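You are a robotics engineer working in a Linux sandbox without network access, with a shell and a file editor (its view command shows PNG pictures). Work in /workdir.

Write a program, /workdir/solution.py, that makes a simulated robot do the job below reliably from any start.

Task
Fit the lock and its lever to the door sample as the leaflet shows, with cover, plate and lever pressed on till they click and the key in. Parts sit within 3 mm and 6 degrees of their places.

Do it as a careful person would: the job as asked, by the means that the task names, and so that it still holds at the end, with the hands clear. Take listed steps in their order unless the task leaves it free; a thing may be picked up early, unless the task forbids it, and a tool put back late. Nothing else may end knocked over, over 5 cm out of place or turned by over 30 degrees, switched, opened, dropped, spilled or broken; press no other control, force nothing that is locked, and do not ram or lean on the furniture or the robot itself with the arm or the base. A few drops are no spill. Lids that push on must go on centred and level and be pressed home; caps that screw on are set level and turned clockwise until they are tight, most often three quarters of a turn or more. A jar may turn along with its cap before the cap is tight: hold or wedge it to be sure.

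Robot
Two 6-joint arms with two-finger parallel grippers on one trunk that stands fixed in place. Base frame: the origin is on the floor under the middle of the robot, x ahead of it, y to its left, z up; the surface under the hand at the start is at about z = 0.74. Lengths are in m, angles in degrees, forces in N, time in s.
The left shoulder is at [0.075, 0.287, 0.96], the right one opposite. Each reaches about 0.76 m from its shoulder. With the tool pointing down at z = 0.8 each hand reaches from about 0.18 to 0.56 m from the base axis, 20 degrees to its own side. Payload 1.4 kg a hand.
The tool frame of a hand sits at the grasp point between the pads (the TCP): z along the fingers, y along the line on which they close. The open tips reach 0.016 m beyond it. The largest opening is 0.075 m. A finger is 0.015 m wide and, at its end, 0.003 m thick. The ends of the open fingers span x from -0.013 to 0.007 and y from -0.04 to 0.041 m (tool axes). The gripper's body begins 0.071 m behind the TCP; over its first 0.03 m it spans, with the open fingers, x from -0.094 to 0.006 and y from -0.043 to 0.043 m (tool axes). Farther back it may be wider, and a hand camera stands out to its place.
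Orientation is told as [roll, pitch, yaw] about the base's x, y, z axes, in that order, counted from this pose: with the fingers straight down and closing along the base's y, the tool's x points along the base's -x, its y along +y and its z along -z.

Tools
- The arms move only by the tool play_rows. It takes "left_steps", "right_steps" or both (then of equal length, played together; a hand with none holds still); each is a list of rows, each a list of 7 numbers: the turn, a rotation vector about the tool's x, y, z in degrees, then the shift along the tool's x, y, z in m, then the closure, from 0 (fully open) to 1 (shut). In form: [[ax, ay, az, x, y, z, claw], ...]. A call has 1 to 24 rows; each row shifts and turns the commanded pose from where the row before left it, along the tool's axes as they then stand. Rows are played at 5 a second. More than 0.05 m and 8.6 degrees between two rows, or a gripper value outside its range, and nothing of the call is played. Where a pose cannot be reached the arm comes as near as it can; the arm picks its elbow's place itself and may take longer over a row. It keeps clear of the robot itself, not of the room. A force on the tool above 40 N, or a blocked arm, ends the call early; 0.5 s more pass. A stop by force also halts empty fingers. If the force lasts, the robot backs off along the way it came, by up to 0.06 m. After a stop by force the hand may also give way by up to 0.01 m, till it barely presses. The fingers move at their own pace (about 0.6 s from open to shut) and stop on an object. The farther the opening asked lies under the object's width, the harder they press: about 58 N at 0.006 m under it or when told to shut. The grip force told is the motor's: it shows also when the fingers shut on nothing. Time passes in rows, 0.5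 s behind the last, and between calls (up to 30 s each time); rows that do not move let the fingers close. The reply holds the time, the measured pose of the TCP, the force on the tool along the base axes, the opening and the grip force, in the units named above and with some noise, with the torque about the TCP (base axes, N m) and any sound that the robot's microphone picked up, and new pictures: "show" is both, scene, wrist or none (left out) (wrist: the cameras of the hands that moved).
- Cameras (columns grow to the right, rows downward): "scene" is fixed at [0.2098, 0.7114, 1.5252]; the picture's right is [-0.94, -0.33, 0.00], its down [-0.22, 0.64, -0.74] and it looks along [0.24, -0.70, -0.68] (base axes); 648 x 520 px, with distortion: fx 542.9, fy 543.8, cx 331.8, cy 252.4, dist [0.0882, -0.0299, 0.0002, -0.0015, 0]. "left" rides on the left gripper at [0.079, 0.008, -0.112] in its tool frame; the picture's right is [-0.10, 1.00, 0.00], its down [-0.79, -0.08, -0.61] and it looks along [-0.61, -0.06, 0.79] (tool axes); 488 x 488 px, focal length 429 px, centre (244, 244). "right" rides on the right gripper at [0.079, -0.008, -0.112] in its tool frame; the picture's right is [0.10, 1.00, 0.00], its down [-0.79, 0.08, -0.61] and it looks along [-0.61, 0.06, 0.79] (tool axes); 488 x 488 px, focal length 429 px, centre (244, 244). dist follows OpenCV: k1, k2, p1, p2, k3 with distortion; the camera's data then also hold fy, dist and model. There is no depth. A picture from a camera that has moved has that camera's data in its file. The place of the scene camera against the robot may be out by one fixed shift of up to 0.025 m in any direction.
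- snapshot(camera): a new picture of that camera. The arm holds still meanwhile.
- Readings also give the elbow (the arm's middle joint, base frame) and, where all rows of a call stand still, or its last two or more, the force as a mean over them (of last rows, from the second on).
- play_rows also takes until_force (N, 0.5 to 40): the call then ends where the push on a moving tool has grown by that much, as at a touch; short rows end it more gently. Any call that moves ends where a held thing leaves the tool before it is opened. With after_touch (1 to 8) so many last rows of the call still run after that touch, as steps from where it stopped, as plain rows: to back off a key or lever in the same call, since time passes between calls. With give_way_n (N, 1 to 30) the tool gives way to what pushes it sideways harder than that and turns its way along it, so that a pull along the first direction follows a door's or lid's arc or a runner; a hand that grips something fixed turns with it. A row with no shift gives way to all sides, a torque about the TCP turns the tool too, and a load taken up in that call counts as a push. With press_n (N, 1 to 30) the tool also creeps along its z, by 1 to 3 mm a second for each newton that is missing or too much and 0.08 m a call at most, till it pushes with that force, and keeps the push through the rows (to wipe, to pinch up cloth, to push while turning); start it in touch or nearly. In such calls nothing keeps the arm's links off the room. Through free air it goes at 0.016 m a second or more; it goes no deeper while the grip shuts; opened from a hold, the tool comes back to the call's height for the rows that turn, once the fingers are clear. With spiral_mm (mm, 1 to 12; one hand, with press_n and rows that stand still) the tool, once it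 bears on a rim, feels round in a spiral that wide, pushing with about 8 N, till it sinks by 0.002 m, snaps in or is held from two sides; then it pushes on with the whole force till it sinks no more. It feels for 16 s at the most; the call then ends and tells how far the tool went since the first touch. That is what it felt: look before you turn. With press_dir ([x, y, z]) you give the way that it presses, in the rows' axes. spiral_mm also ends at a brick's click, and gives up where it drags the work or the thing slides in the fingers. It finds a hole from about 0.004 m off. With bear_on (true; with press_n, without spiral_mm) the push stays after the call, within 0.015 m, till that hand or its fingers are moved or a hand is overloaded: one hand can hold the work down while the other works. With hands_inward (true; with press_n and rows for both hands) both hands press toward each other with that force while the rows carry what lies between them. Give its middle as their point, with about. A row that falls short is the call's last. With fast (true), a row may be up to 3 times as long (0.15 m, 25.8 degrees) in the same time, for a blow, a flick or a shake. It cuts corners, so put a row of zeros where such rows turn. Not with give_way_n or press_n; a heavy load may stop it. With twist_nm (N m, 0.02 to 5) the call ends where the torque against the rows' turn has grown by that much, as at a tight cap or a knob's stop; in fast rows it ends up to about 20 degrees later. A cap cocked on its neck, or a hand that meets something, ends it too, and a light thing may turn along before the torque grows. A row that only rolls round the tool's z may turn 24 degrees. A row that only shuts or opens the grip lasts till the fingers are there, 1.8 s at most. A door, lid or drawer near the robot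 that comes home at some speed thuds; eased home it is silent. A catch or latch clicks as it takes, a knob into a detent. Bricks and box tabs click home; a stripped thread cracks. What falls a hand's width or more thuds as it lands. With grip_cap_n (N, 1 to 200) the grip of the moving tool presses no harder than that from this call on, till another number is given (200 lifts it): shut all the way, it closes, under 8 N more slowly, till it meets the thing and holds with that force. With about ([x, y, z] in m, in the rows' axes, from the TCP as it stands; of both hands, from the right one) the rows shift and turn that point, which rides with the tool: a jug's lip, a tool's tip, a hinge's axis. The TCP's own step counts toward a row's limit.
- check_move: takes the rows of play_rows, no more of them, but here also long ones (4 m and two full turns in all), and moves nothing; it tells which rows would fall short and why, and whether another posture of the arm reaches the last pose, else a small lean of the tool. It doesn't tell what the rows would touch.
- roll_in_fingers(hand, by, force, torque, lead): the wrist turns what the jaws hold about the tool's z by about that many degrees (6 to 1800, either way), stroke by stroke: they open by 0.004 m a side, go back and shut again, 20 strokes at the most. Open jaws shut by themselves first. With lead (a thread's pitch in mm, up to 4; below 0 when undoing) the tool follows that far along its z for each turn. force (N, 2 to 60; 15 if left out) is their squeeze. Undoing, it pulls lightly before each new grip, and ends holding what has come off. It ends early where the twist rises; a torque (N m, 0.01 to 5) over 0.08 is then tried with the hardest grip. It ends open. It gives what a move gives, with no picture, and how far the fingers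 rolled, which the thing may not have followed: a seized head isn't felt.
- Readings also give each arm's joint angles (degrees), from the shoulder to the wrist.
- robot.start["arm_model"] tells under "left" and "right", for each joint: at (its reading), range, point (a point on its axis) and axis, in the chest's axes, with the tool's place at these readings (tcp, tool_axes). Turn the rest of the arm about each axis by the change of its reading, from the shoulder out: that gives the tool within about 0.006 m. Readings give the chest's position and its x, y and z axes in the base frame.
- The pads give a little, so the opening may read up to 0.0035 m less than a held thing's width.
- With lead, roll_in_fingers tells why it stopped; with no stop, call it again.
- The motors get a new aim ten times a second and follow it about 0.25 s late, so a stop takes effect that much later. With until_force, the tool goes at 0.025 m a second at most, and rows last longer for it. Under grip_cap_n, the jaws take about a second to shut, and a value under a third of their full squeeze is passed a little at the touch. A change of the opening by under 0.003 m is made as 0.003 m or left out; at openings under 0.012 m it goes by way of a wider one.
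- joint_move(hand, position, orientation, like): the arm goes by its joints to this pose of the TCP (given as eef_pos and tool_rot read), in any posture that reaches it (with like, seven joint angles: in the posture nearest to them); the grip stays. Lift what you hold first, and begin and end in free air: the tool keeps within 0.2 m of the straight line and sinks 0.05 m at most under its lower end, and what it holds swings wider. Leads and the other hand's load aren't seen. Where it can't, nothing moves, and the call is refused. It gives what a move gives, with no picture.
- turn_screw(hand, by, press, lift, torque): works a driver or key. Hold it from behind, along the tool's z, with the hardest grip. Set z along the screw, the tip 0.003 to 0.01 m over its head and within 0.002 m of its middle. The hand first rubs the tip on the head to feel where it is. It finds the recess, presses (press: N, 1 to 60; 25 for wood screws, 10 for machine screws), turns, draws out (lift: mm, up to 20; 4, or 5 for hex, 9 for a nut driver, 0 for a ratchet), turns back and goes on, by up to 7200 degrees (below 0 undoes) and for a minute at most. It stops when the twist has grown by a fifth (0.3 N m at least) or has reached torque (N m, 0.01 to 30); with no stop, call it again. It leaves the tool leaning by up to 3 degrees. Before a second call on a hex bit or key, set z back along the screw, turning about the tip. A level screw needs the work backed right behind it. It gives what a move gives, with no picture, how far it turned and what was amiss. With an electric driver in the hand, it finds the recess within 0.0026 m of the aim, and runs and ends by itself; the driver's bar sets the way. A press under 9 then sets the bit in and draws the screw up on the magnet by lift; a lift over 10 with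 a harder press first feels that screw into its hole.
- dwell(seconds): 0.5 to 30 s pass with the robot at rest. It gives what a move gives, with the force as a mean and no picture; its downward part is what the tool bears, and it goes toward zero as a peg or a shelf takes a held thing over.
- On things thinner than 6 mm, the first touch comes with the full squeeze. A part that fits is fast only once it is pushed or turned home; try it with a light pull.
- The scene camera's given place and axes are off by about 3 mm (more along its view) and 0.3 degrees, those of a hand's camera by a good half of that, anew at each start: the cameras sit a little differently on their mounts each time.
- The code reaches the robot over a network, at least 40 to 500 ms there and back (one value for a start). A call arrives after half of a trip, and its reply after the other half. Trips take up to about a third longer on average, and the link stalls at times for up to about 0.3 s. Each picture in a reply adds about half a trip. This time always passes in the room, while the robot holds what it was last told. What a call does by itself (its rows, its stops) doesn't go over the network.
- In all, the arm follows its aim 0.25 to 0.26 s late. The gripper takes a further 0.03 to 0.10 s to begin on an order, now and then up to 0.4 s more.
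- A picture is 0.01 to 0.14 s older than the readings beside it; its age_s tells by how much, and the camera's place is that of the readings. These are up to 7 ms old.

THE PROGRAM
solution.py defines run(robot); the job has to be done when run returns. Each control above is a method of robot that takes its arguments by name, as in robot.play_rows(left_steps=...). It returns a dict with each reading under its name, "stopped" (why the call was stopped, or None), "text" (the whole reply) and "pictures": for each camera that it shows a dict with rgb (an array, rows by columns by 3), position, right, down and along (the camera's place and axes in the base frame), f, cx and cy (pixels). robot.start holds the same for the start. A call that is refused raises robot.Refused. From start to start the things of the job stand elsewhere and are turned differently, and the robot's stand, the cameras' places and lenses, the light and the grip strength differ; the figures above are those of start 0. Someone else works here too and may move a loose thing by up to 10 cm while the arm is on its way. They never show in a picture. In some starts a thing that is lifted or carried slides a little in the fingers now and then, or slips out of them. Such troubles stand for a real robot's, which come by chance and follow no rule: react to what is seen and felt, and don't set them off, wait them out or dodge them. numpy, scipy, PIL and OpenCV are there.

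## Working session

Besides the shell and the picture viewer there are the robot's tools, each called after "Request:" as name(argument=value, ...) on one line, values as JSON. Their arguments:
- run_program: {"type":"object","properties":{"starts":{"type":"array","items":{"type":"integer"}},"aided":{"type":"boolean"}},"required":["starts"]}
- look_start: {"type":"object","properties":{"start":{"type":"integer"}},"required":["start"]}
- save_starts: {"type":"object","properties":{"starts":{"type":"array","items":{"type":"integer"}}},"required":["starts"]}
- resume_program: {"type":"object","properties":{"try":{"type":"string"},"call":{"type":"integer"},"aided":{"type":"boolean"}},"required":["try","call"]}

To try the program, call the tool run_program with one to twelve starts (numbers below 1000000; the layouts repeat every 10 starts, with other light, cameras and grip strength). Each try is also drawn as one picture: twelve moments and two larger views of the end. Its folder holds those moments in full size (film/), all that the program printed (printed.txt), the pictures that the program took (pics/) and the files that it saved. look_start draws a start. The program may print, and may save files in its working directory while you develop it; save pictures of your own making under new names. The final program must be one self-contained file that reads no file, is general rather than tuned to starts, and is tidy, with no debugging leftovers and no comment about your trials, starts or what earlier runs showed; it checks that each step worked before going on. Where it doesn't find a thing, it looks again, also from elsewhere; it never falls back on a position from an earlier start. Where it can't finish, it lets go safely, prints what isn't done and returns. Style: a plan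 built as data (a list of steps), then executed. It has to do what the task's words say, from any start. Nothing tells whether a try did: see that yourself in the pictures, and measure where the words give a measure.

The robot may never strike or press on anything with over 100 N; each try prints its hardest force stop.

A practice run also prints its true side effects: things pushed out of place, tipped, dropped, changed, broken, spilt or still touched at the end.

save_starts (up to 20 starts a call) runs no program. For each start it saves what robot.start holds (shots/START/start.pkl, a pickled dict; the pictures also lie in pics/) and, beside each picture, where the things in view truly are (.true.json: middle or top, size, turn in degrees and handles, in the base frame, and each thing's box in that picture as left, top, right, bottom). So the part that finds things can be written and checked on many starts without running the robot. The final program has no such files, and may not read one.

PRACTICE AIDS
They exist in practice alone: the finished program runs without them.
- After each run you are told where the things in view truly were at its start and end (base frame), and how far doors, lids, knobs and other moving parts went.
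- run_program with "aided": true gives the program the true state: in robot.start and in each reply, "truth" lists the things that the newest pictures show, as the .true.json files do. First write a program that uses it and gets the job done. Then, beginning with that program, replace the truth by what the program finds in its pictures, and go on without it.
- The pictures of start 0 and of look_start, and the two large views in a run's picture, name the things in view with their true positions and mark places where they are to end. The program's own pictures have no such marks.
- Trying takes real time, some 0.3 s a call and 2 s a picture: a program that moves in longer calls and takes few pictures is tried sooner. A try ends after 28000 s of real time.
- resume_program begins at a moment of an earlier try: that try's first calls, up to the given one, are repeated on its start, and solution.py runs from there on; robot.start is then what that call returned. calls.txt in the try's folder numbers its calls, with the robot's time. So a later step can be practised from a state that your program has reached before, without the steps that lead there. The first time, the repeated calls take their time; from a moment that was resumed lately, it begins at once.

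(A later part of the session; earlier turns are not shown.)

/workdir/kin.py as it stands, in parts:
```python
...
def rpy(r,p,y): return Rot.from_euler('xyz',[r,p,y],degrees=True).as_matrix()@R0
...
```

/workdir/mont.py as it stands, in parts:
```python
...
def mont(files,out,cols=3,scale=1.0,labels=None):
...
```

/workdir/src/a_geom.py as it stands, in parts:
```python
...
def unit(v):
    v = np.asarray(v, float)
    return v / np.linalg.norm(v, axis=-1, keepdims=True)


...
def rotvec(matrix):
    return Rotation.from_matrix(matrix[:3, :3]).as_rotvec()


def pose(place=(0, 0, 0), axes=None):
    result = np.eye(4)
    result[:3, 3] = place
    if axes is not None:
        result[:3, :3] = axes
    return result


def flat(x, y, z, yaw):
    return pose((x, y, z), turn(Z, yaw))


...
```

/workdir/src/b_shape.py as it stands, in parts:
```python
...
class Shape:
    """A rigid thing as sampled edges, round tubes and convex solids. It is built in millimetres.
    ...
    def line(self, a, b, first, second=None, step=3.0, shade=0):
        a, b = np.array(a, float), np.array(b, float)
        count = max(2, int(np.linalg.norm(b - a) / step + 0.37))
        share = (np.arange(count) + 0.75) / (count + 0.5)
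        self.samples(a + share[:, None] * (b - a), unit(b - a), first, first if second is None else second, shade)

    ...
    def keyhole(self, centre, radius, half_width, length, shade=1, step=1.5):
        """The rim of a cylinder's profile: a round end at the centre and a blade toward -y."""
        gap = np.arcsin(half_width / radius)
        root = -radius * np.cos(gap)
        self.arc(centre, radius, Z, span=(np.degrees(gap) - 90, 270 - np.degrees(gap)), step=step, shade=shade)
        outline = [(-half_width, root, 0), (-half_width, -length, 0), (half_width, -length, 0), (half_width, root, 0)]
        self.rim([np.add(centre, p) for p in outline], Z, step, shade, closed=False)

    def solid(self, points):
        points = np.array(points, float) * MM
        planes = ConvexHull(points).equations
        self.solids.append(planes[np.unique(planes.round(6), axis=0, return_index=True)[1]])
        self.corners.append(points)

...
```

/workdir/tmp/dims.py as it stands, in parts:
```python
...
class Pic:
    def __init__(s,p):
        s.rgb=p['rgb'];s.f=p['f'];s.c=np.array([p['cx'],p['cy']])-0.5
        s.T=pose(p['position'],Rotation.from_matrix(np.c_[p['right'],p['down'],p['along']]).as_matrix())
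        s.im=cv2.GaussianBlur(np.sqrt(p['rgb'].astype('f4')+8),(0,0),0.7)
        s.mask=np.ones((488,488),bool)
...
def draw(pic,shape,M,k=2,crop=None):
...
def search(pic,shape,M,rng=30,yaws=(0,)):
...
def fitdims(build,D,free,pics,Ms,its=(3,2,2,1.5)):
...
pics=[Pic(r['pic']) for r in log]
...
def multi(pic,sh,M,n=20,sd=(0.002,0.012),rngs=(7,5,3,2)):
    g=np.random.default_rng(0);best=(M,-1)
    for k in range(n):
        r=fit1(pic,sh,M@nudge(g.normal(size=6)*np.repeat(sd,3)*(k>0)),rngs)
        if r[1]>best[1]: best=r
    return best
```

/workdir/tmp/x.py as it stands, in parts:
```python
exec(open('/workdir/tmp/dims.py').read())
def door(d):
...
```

```bash
cd /workdir; sed -i "s|s.im=cv2.GaussianBlur(np.sqrt(p\['rgb'\].astype('f4')+8),(0,0),0.7)|s.im=cv2.GaussianBlur(p['rgb'].astype('f4')/16,(0,0),0.7)|" tmp/dims.py
python3 -c "
import json,numpy as np
acc={}
for s in range(10):
    d={}
    for ss in (s,s+10):
      for c in ['scene','left','right']:
        for t in json.load(open(f'shots/{ss}/pics/000_{c}.true.json'))['things']: d[t['name']]=t
    for ref,ns in (('fittings holder',('square spindle','handle rose','door key','door lever')),('mortise lock',('lock rest',))):
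      H=d[ref];a=np.radians(H['yaw']+90)
      for n in ns:
        if n in d:
          v=np.array(d[n]['centre'])-H['centre'];acc.setdefault(n,[]).append([v[0]*np.cos(a)+v[1]*np.sin(a),-v[0]*np.sin(a)+v[1]*np.cos(a)])
for n,v in acc.items(): print(n,np.mean(v,0)*1e3,np.std(v,0)*1e3)
"
python3 -c "
import pickle,mont,cv2
st,log=pickle.load(open('runs/004_start0/log.pkl','rb'))
def c(i,x,y,w=150,h=150): return cv2.resize((((log[i]['pic']['rgb'][y:y+h,x:x+w,::-1]/255.)**.7)*255).astype('u1')[::-1,::-1],(480,480),interpolation=cv2.INTER_CUBIC)
mont.mont([c(28,70,10),c(28,290,45),c(31,290,20),c(31,50,0),c(27,120,120,170,170),c(30,160,140,200,200),c(32,170,45),c(35,160,40),c(33,170,40),c(9,120,20,180,180),c(11,150,10,170,170),c(30,250,0,190,190)],'tmp/a.png',4,1)"
```

```text
square spindle [-40.25928867  74.71394306] [0.43990273 0.35053452]
handle rose [29.80951508 59.96955131] [0.30085162 0.39397241]
door key [-39.91131273 -60.24120538] [0.37332106 0.49489611]
door lever [ 76.89898356 -59.98464936] [0.27714387 0.45973925]
lock rest [ 9.78095738 -0.26922464] [0.42706117 0.27930203]
```

View /workdir/tmp/a.png

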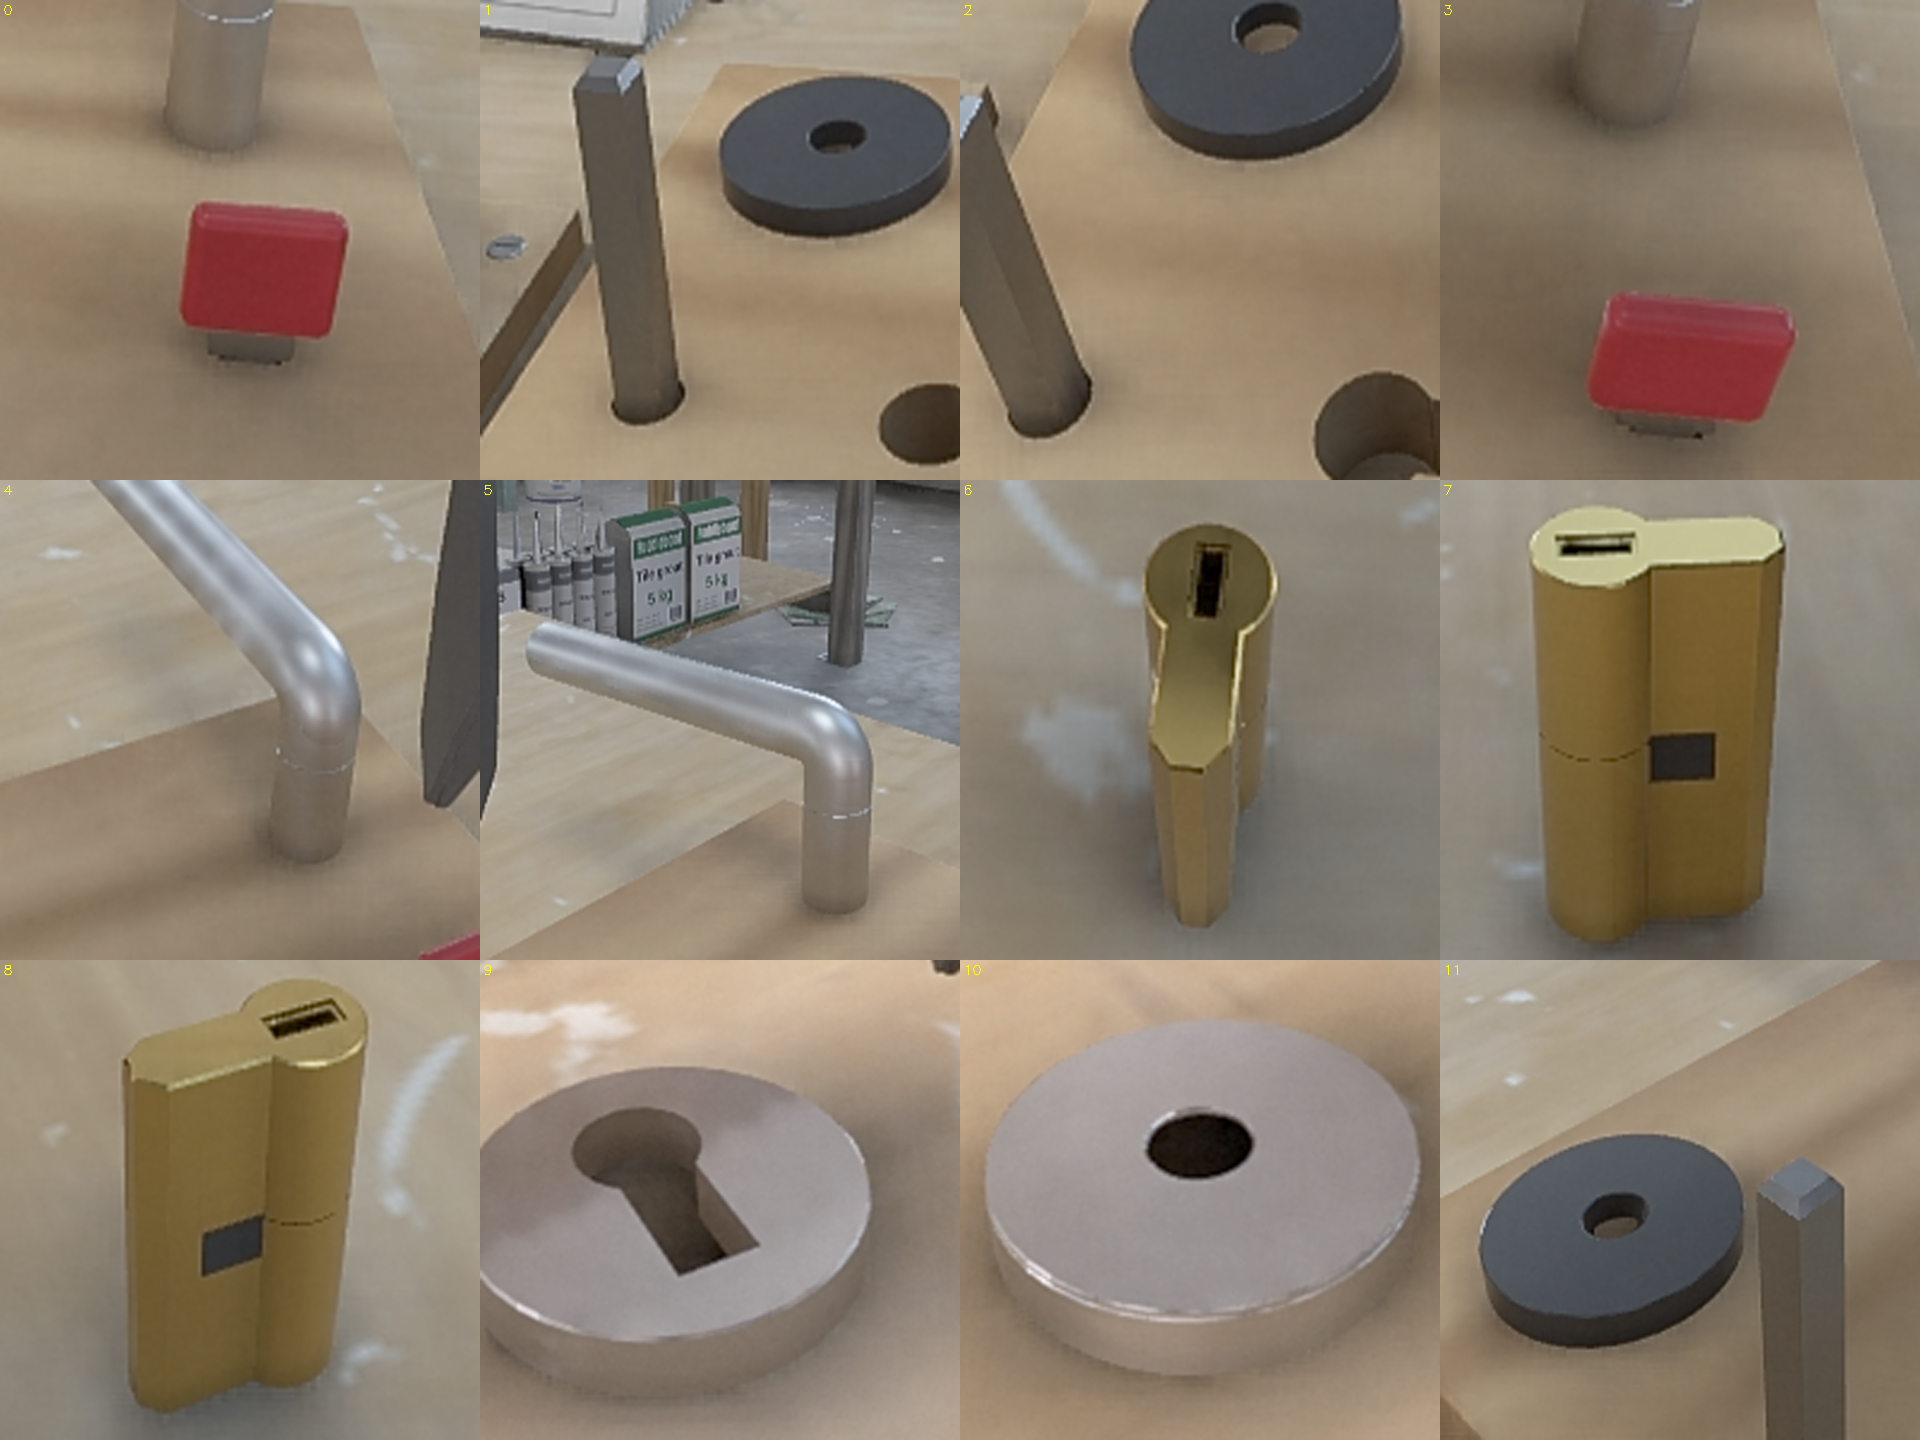

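```bash
cd /workdir; cat > tmp/d_hold.py <<'E'
exec(open('/workdir/tmp/dims.py').read())
def holder(d):
    s=Shape()
    s.box((-d['x0'],-100,-d['th']),(d['x1'],d['y1'],0),step=5)
    s.keyhole((d['kx'],d['ky'],0),d['kr'],d['kw'],d['kl'])
    c=np.array([d['rx'],d['ry'],0]);s.arc(c+Z*d['rh'],d['rr'],Z,wall=True);s.arc(c,d['rr'],-Z,wall=True);s.rod(c,c+Z*d['rh'],d['rr']);s.arc(c+Z*d['rh'],d['ri'],Z,step=1.5)
    q=d['sq'];s.box((d['sx']-q,d['sy']-q,0),(d['sx']+q,d['sy']+q,d['sh']),step=2,without=('-z',))
    s.box((d['ex']-d['et'],d['ey']-d['ew'],d['e0']),(d['ex']+d['et'],d['ey']+d['ew'],d['e1']),step=2)
    c=np.array([d['lx'],d['ly'],0]);s.rod(c,c+Z*38,d['lr']);s.rod(c+[14,0,d['l0']],c+[d['ll'],d['ly1'],d['l1']],d['lr']);s.arc(c,d['lr'],-Z,wall=True)
    return s
D=dict(x0=70,x1=70,y1=100,th=30,kx=-35,ky=15,kr=9,kw=5.5,kl=25,rx=30,ry=60,rh=8,rr=25,ri=6.5,sq=4,sx=-40,sy=75,sh=66,ex=-40,ey=-60,et=3,ew=12.5,e0=8,e1=30,lx=20,ly=-60,lr=9.5,l0=50,l1=47,ll=122,ly1=0)
ids=[26,27,28,29,30,31]
sh=holder(D);Ms=[]
for i in ids:
    M=search(pics[i],sh,inv(pics[i].T)@flat(0.592,-0.336,0.773,-0.5),12)
    M,q=multi(pics[i],sh,M);Ms.append(M);print(q,end=' ')
D,Ms=fitdims(holder,D,[k for k in D if k not in('y1','x0','ll')],[pics[i] for i in ids],Ms,(8,8,6,4,4,3,3,2,2,1.5))
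for i,M in zip(ids,Ms):
    W=pics[i].T@M;print(i,W[:3,3].round(4),np.degrees(rotvec(W)).round(2))
mont.mont([draw(pics[i],holder(D),Ms[ids.index(i)]) for i in ids],'tmp/a.png',2,1)
E
python3 tmp/d_hold.py
```

```text
0.37209302325581395 0.3727422003284072 0.3755725190839695 0.3299145299145299 0.6682098765432098 0.3490909090909091 x1=71.07(0.09) th=28.62(0.17) kx=-34.25(0.04) ky=16.16(0.07) kr=8.83(0.02) kw=5.50(0.02) kl=24.24(0.07) rx=31.78(0.07) ry=59.45(0.04) rh=7.67(0.05) rr=25.19(0.02) ri=6.31(0.04) sq=4.04(0.01) sx=-39.78(0.05) sy=75.03(0.08) sh=66.84(0.08) ex=-39.87(0.06) ey=-60.87(0.08) et=2.86(0.03) ew=10.88(0.03) e0=8.32(0.13) e1=31.20(0.09) lx=21.28(0.06) ly=-61.75(0.06) lr=9.32(0.02) l0=50.15(0.07) l1=46.71(0.11) ly1=0.80(0.09)
26 [ 0.5889 -0.3273  0.7751] [ 0.52 -0.75  1.36]
27 [ 0.5919 -0.3235  0.7717] [ 0.94 -1.38  1.64]
28 [ 0.5834 -0.3299  0.7773] [-1.16  1.31 -0.24]
29 [ 0.5894 -0.3326  0.7747] [-0.32 -0.44  0.32]
30 [ 0.5992 -0.3348  0.7682] [-0.98  1.22  0.1 ]
31 [ 0.586  -0.3284  0.7801] [-2.    1.48 -1.28]
```

View /workdir/tmp/a.png

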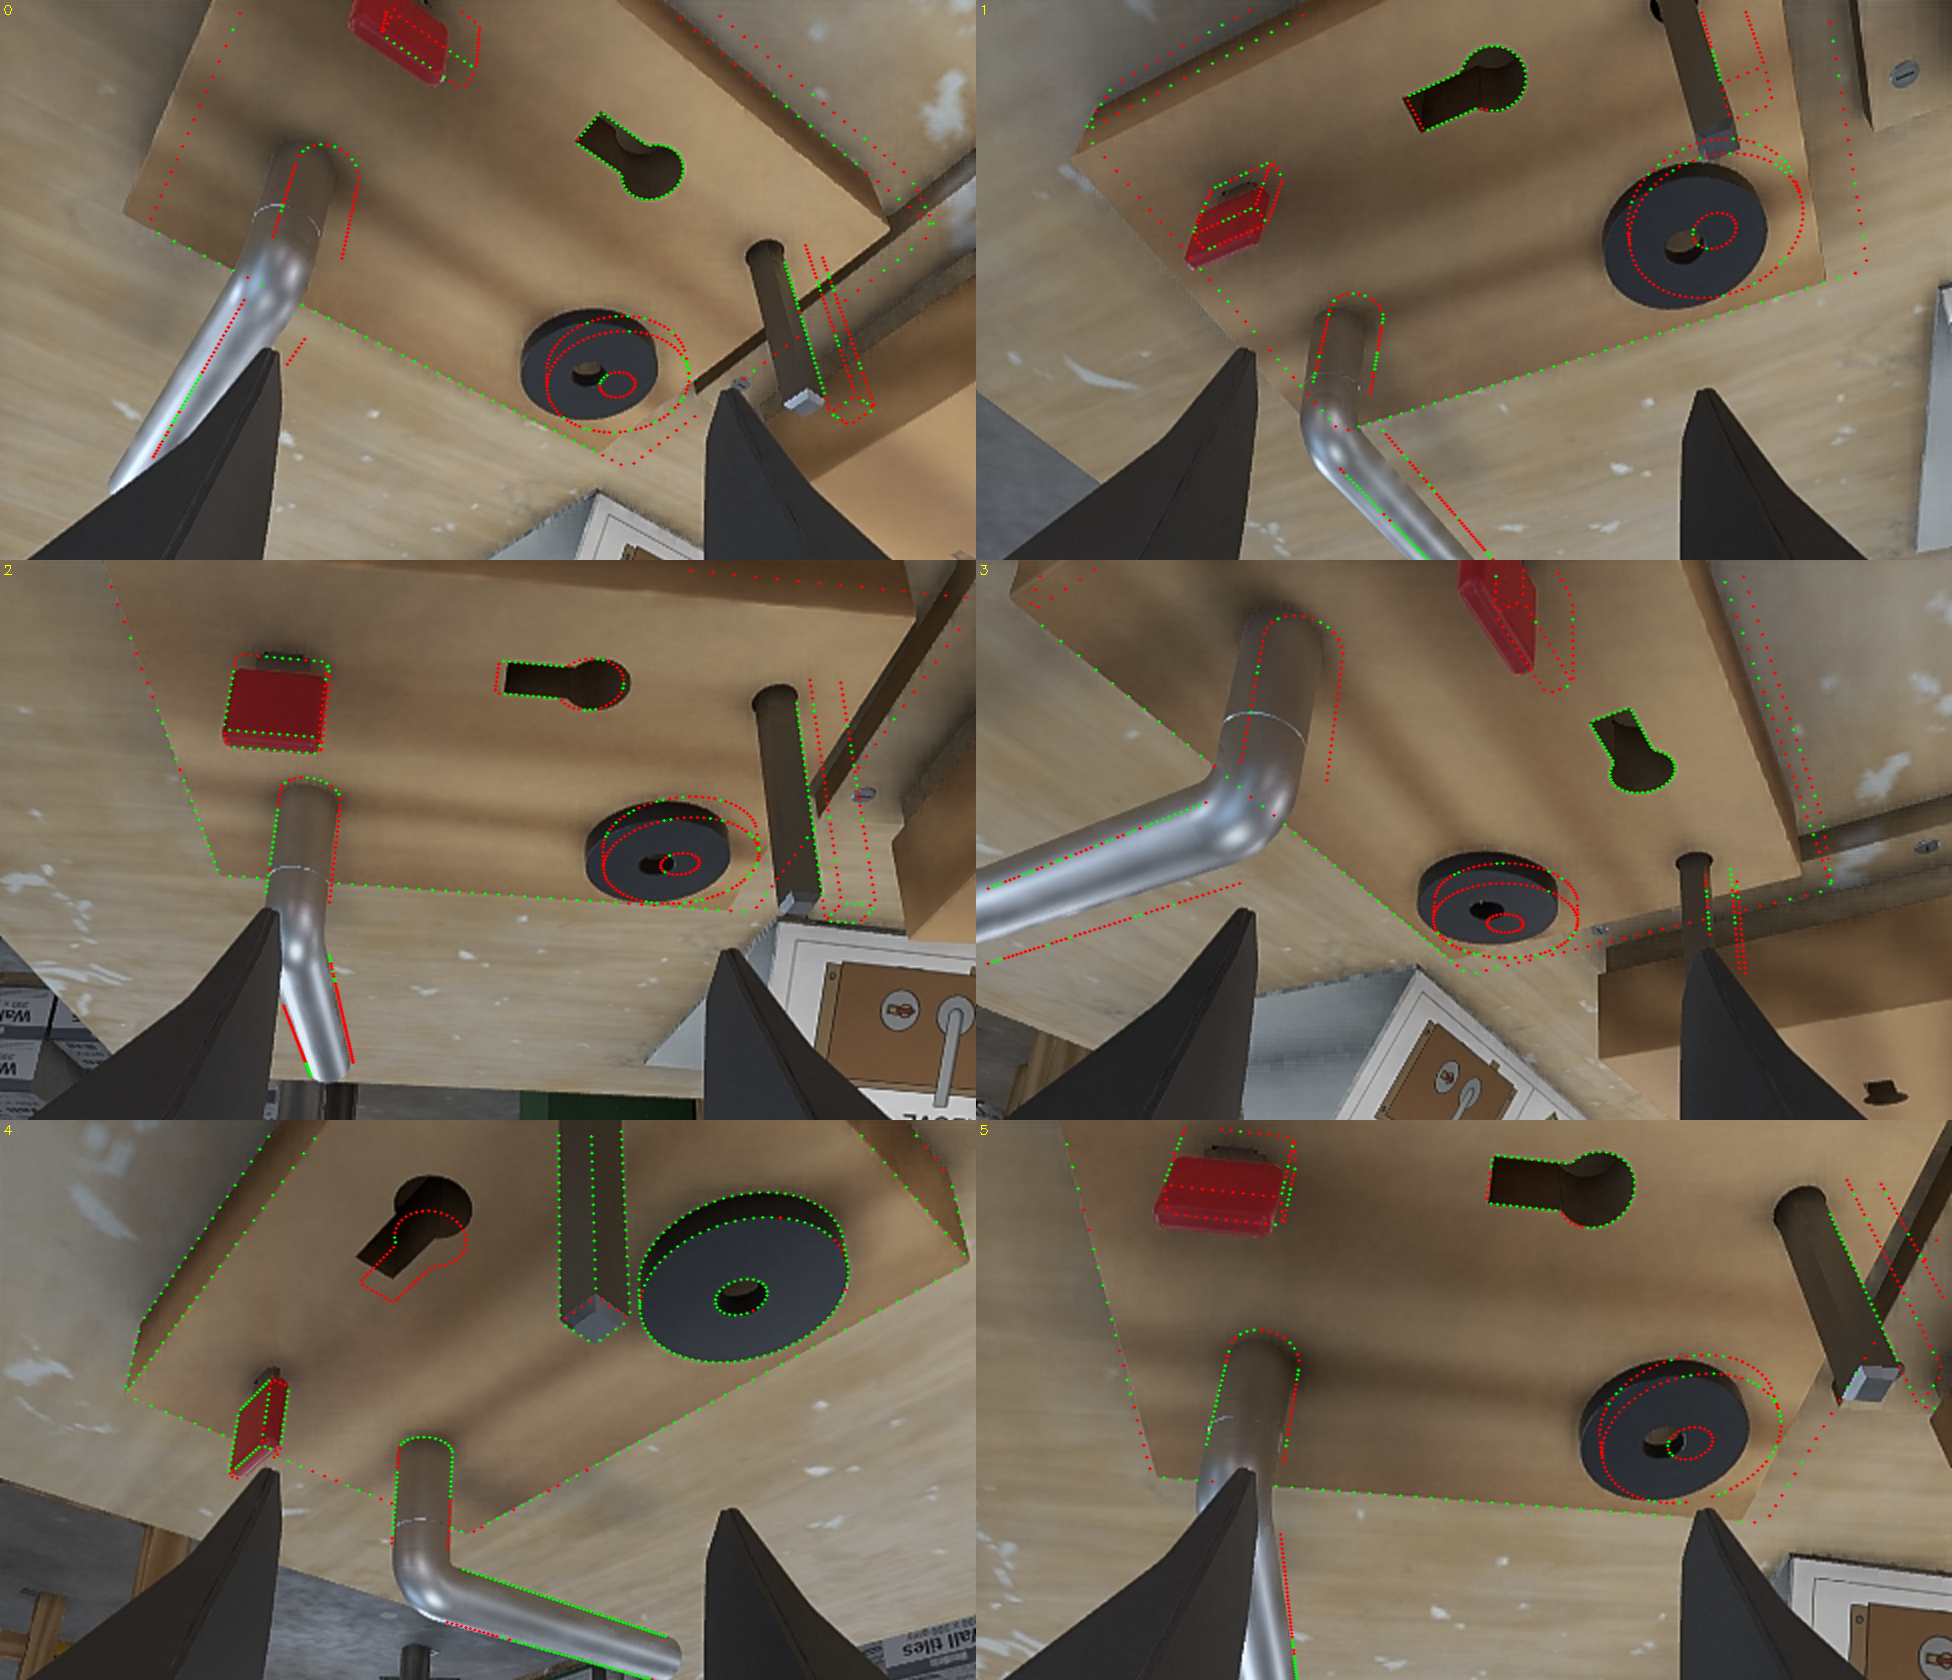

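```bash
cd /workdir; sed -i 's/kx=-35,ky=15/kx=-40,ky=20/; s/ew=12.5,e0=8/ew=12.5,e0=9/; s/(8,8,6,4,4,3,3,2,2,1.5)/(4,4,4,3,3,2,2,1.5)/; s/in ids\],.tmp.a.png.,2,1)/in (26,31)],"tmp\/b.png",2,0.9)/' tmp/d_hold.py; python3 tmp/d_hold.py
cat > tmp/d_cyl.py <<'E'
exec(open('/workdir/tmp/dims.py').read())
def cyl(d):
    s=Shape();r=d['r'];w=d['w'];L=d['L'];c=d['c'];g=np.arcsin(w/r);y0=-r*np.cos(g)
    o=[(-w,y0),(-w,-L+c),(-w+c,-L),(w-c,-L),(w,-L+c),(w,y0)];ns=[unit([b[1]-a[1],a[0]-b[0],0]) for a,b in zip(o,o[1:])]
    for z,f in((0,Z),(-68,-Z)):
        s.arc((0,0,z),r,f,wall=True,span=(np.degrees(g)-90,270-np.degrees(g)),step=1.5)
        for a,b,n in zip(o,o[1:],ns): s.line((*a,z),(*b,z),f,n,1.5)
    for p,n,m in zip(o,[ns[0]]+ns,ns+[ns[-1]]): s.line((*p,-68),(*p,0),n,m,3)
    s.rod((0,0,-68),(0,0,0),r,3);s.solid([(*p,z) for p in o for z in(0,-68)])
    s.rim([(-d['a'],-d['b0'],0),(d['a'],-d['b0'],0),(d['a'],d['b1'],0),(-d['a'],d['b1'],0)],Z,1.2,1)
    for k in(-1,1): s.rim([(k*w,y,z) for y,z in [(-d['m0'],-d['z0']),(-d['m1'],-d['z0']),(-d['m1'],-d['z1']),(-d['m0'],-d['z1'])][::k]],k*X,1.5,1)
    return s
D=dict(r=8.5,w=5,L=24.5,c=2.8,a=2,b0=6,b1=5,m0=7.5,m1=16,z0=30,z1=38)
ids=[0,32,33,34,35];sh=cyl(D);Ms=[]
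for i in ids:
    M=search(pics[i],sh,inv(pics[i].T)@flat(0.275,-0.304,0.812,-93+2),12)
    M,q=multi(pics[i],sh,M,rngs=(5,4,3,2));Ms.append(M);print(q,end=' ')
D,Ms=fitdims(cyl,D,list(D),[pics[i] for i in ids],Ms,(3,3,2,2,1.5))
ims=[draw(pics[i],cyl(D),Ms[ids.index(i)],3,(400,480)) for i in ids[1:]]
def disc(d):
    s=Shape();s.disc(27,-d['h'],0)
    if 'kr' in d: s.keyhole((0,d['ky'],0),d['kr'],d['kw'],d['kl'])
    else: s.arc((0,0,0),d['r'],Z,shade=1,step=1.5)
    return s
for D,ids,W in((dict(h=9,ky=8,kr=9,kw=5.5,kl=25),[9,10],flat(.38,.015,.749,-100)),(dict(h=9,r=6.5),[11,12],flat(.426,.176,.749,0))):
    Ms=[multi(pics[i],disc(D),search(pics[i],disc(D),inv(pics[i].T)@pose((0,0,-.004))@W,15))[0] for i in ids]
    D,Ms=fitdims(disc,D,list(D),[pics[i] for i in ids],Ms,(4,3,3,2,2,1.5))
    ims+=[draw(pics[i],disc(D),M,2,(400,300)) for i,M in zip(ids,Ms)]
mont.mont(ims,'tmp/a.png',4,1)
cv2.imwrite('tmp/a.png',np.vstack([cv2.imread('tmp/a.png')[:780],cv2.resize(cv2.imread('tmp/b.png'),(1600,460))]))
E
python3 tmp/d_cyl.py
```

```text
0.71499176276771 0.6771653543307087 0.619482496194825 0.6355633802816901 0.7054263565891473 0.6815834767641996 x1=69.40(0.06) th=28.71(0.11) kx=-39.86(0.02) ky=25.19(0.04) kr=9.14(0.01) kw=5.69(0.01) kl=25.32(0.04) rx=30.41(0.04) ry=60.33(0.02) rh=7.66(0.03) rr=24.90(0.01) ri=6.16(0.02) sq=4.03(0.01) sx=-39.83(0.03) sy=75.53(0.04) sh=65.56(0.05) ex=-39.94(0.04) ey=-60.17(0.04) et=2.09(0.02) ew=11.96(0.02) e0=6.94(0.07) e1=29.72(0.06) lx=20.44(0.04) ly=-60.24(0.03) lr=9.44(0.01) l0=50.12(0.05) l1=45.57(0.08) ly1=0.07(0.05)
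26 [ 0.5966 -0.3342  0.7695] [-0.61  0.16  0.25]
27 [ 0.5983 -0.3338  0.769 ] [-0.48  0.48  0.36]
28 [ 0.599  -0.3347  0.7673] [-0.95  0.33  0.07]
29 [ 0.5972 -0.335   0.7689] [-0.61 -0.27  0.09]
30 [ 0.599  -0.3346  0.7695] [-0.68  1.08  0.12]
31 [ 0.5978 -0.3343  0.7687] [-0.54  0.29  0.27]
0.7671957671957672 0.7387387387387387 0.7510204081632653 0.7213114754098361 0.7387387387387387 r=8.84(0.03) w=5.21(0.02) L=25.48(0.07) c=3.20(0.03) a=2.18(0.03) b0=5.24(0.06) b1=5.87(0.07) m0=7.06(0.04) m1=16.67(0.06) z0=29.99(0.07) z1=39.09(0.07)
h=8.84(0.05) ky=8.33(0.05) kr=9.02(0.02) kw=5.55(0.02) kl=25.38(0.07)
h=8.81(0.05) r=6.54(0.03)
```

View /workdir/tmp/a.png

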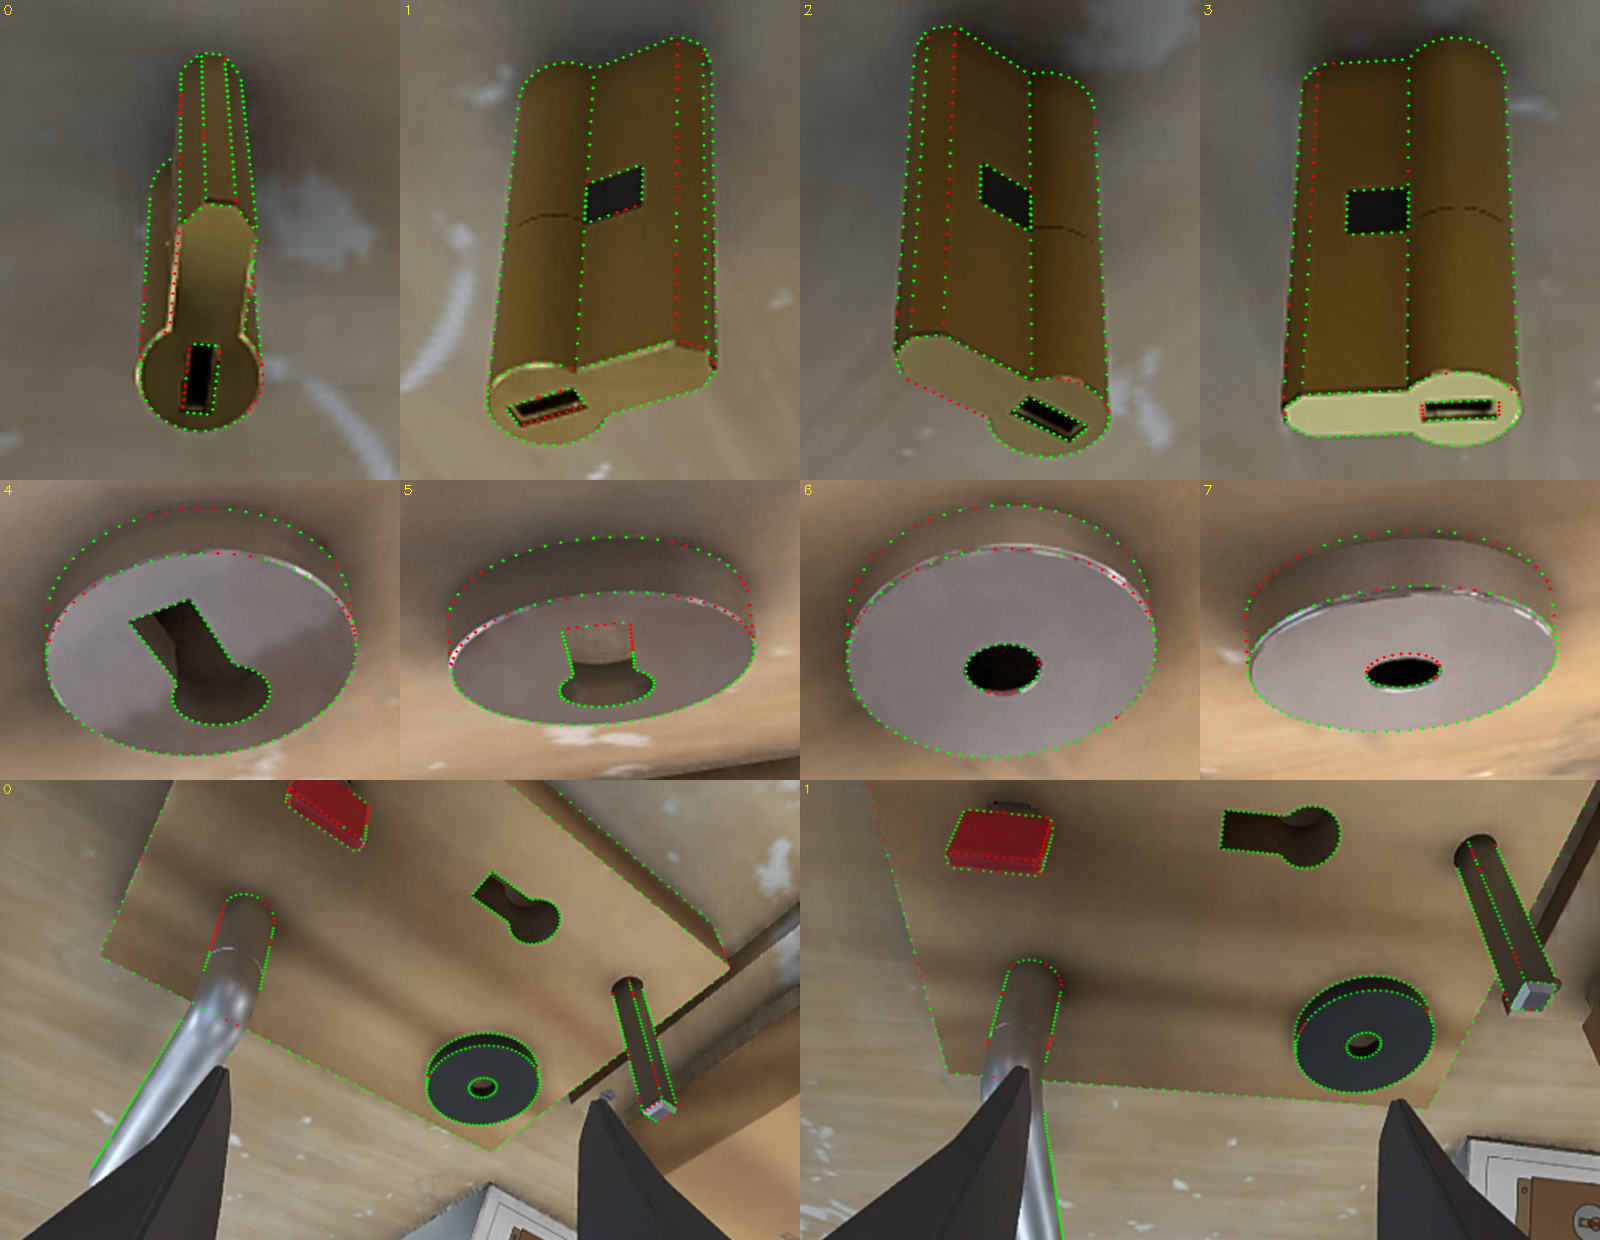

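```bash
cd /workdir
cat > solution.py <<'E'
import sys,pickle,numpy as np
sys.path.insert(0,'/workdir')
from kin import *
def run(robot):
    st=robot.start;log=[];h='left'
    def rec(tag,r,pic=True):
        r=dict(r);r['tag']=tag;r['hand']=h
        if pic: r['pic']=robot.snapshot(camera=h)['pictures'][h]
        log.append(r);print(tag,r['time_s'],r[h+'_eef_pos'],r[h+'_tool_rot'],r[h+'_joint angles'],r[h+'_force'],r[h+'_gripper_width'],r['stopped'])
        return r
    def rows(tag,rs,pic=True,**k):
        return rec(tag,robot.play_rows(left_steps=[[float(x) for x in r] for r in rs],**k),pic)
    robot.joint_move(hand='right',position=[0.25,-0.42,1.0],orientation=[0,0,-20])
    r=rec('jm',robot.joint_move(hand=h,position=[0.53,-0.02,0.85],orientation=[0,-32,-15]))
    for i in range(4): rec('dwell',robot.dwell(seconds=0.5),i==3)
    R=rpy(0,-32,-15)
    def w(v,c=0): return [0,0,0,*(R.T@np.array(v)*1e-3),c]
    rows('zero',[w([0,0,0])]*2)
    for ax in range(3):
        for s in (1,1,1,1,1,1,-1,-1,-1,-1,-1,-1):
            rows('ax%d %d'%(ax,s),[w(np.eye(3)[ax]*s)])
    for c in (0.3,0.6,0.85,1.0): rows('claw',[w([0,0,0],c)]*3)
    r=rows('touch',[w([20,30,0],1)]+[w([0,0,-5],1)]*12,until_force=5);print(r['text'])
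    rec('dwell',robot.dwell(seconds=1))
    for i in range(5): rows('push',[w([0,0,-4],1),w([0,0,0],1),w([0,0,0],1)])
    for i in range(7): rows('back',[w([0,0,4],1),w([0,0,0],1),w([0,0,0],1)])
    r=rows('press',[w([0,0,0],1)]*12,press_n=10,press_dir=list(R.T@[0,0,-1]));print(r['text'])
    rec('dwell',robot.dwell(seconds=1))
    r=rows('press25',[w([0,0,0],1)]*12,press_n=25,press_dir=list(R.T@[0,0,-1]))
    rec('dwell',robot.dwell(seconds=1))
    rows('up',[w([0,0,20],1)]*2)
    pickle.dump((st,log),open('log.pkl','wb'))
E
```

```text
(no output)
```

Request:
run_program(starts=[0])

```text
start 0: the program ran to its end; ended at 100 s after 128 calls; force stops 0; side effects: none; picture: runs/005_start0/film.png
truly, at the start (base frame, m): mortise lock middle [0.563, 0.301, 0.771], turned -96.0 degrees; lock cylinder middle [0.272, -0.304, 0.774], turned 177.0 degrees; square spindle middle [0.561, -0.26, 0.791], turned -92.0 degrees; handle rose middle [0.631, -0.277, 0.769], turned -92.0 degrees; door key middle [0.558, -0.395, 0.772], turned -92.0 degrees; rose cover middle [0.426, 0.176, 0.745], turned -34.0 degrees; keyhole plate middle [0.38, 0.015, 0.744], turned 170.0 degrees; door lever middle [0.674, -0.398, 0.798], turned -92.0 degrees; fittings holder middle [0.599, -0.336, 0.768], turned -92.0 degrees
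truly, at the end (base frame, m): mortise lock middle [0.563, 0.301, 0.771], turned -96.0 degrees; lock cylinder middle [0.272, -0.304, 0.774], turned 177.0 degrees; square spindle middle [0.561, -0.26, 0.791], turned -92.0 degrees; handle rose middle [0.631, -0.277, 0.769], turned -92.0 degrees; door key middle [0.558, -0.395, 0.772], turned -92.0 degrees; rose cover middle [0.426, 0.176, 0.745], turned -34.0 degrees; keyhole plate middle [0.38, 0.015, 0.744], turned 170.0 degrees; door lever middle [0.674, -0.398, 0.798], turned -92.0 degrees; door lock leaflet middle [0.835, 0.001, 0.873], turned -96.0 degrees; lock rest middle [0.573, 0.3, 0.752], turned -96.0 degrees; fittings holder middle [0.599, -0.336, 0.768], turned -92.0 degrees
 [0.3, 0.1, 0.2] 0.0 None
push 75.2 [0.5317, -0.019, 0.8354] [-0.1, -32.4, -15.1] [35.9, 54.6, 0.0, 60.5, 34.1, 100.9, 17.8] [-4.6, 3.1, 0.8] 0.0 None
back 76.9 [0.5316, -0.0183, 0.8354] [0.0, -32.3, -15.1] [35.9, 54.6, 0.0, 60.5, 34.3, 100.9, 17.8] [-0.9, 0.4, -1.0] 0.0 None
back 78.5 [0.5311, -0.0186, 0.837] [0.0, -32.2, -15.2] [35.9, 54.6, 0.0, 60.2, 34.8, 100.9, 17.8] [-0.3, 0.2, 0.4] 0.0 None
back 80.2 [0.5295, -0.0171, 0.837] [0.2, -31.8, -15.2] [35.9, 54.5, 0.0, 60.0, 35.4, 100.9, 17.8] [-0.8, 0.8, -0.9] 0.0 None
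back 81.9 [0.5305, -0.0179, 0.8419] [0.2, -31.9, -15.2] [35.9, 54.5, 0.0, 59.0, 36.3, 100.9, 17.8] [-1.3, 0.1, 0.0] 0.0 None
back 83.6 [0.5305, -0.0174, 0.8443] [0.3, -31.7, -15.3] [35.8, 54.5, 0.0, 58.5, 37.1, 100.9, 17.8] [0.3, -0.9, -0.9] 0.0 None
back 85.2 [0.5301, -0.0169, 0.8473] [0.3, -31.6, -15.3] [35.8, 54.3, 0.0, 58.0, 37.8, 100.9, 17.7] [0.6, -0.2, -0.6] 0.0 None
back 86.9 [0.5304, -0.0177, 0.8511] [0.3, -31.6, -15.3] [35.9, 54.2, 0.0, 57.3, 38.6, 100.9, 17.7] [4.4, -2.3, -0.8] 0.0 None
press 90.4 [0.5324, -0.0189, 0.8207] [-0.1, -32.6, -15.0] [35.9, 55.6, 0.0, 62.2, 31.3, 100.9, 17.8] [0.4, -0.7, 5.3] 0.0 None
time_s: 90.4
left_eef_pos: [0.5324, -0.0189, 0.8207]
left_tool_rot: [-0.1, -32.6, -15.0]
left_force: [0.4, -0.7, 5.3]
left_mean force: [0.35, -0.5, 2.78]
left_moment: [-0.04, 0.0, 0.03]
left_gripper_width: 0.0
left_gripper_force: 44.7
left_joint angles: [35.9, 55.6, 0.0, 62.2, 31.3, 100.9, 17.8]
left_elbow: [0.2531, 0.161, 1.109]
right_eef_pos: [0.2502, -0.4208, 0.9993]
right_tool_rot: [-0.4, 0.0, -20.0]
right_force: [1.3, -0.6, -1.0]
right_mean force: [0.13, 0.09, 0.04]
right_moment: [-0.01, -0.02, 0.03]
right_gripper_width: 0.075
right_gripper_force: 0.0
right_joint angles: [-30.2, -0.8, 0.0, 101.0, 79.7, 90.4, -10.1]
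right_elbow: [0.074, -0.3079, 1.2242]
left joints allow a turn about the tool's z of: [140.0, -100.0]
chest position: [-0.0002, -0.0, 0.9599]
chest axes: [[1.0, 0.0, 0.0002], [0.0, 1.0, 0.0], [-0.0002, 0.0, 1.0]]
dwell 92.4 [0.5323, -0.0189, 0.8207] [-0.1, -32.6, -15.0] [35.9, 55.6, 0.0, 62.2, 31.4, 100.9, 17.8] [0.7, -0.7, 4.0] 0.0 None
press25 95.9 [0.5324, -0.0191, 0.8173] [0.8, -33.5, -15.5] [36.2, 55.3, 0.0, 63.8, 29.4, 102.0, 17.5] [-9.5, 4.8, 21.0] 0.0 None
dwell 97.9 [0.5323, -0.019, 0.8174] [0.8, -33.5, -15.5] [36.2, 55.3, 0.0, 63.8, 29.4, 102.0, 17.5] [-9.6, 3.2, 19.5] 0.0 None
up 99.4 [0.5324, -0.0185, 0.82] [0.8, -33.5, -15.6] [36.2, 55.0, 0.0, 63.7, 29.7, 101.9, 17.4] [-2.8, 0.7, 6.6] 0.0 None
```

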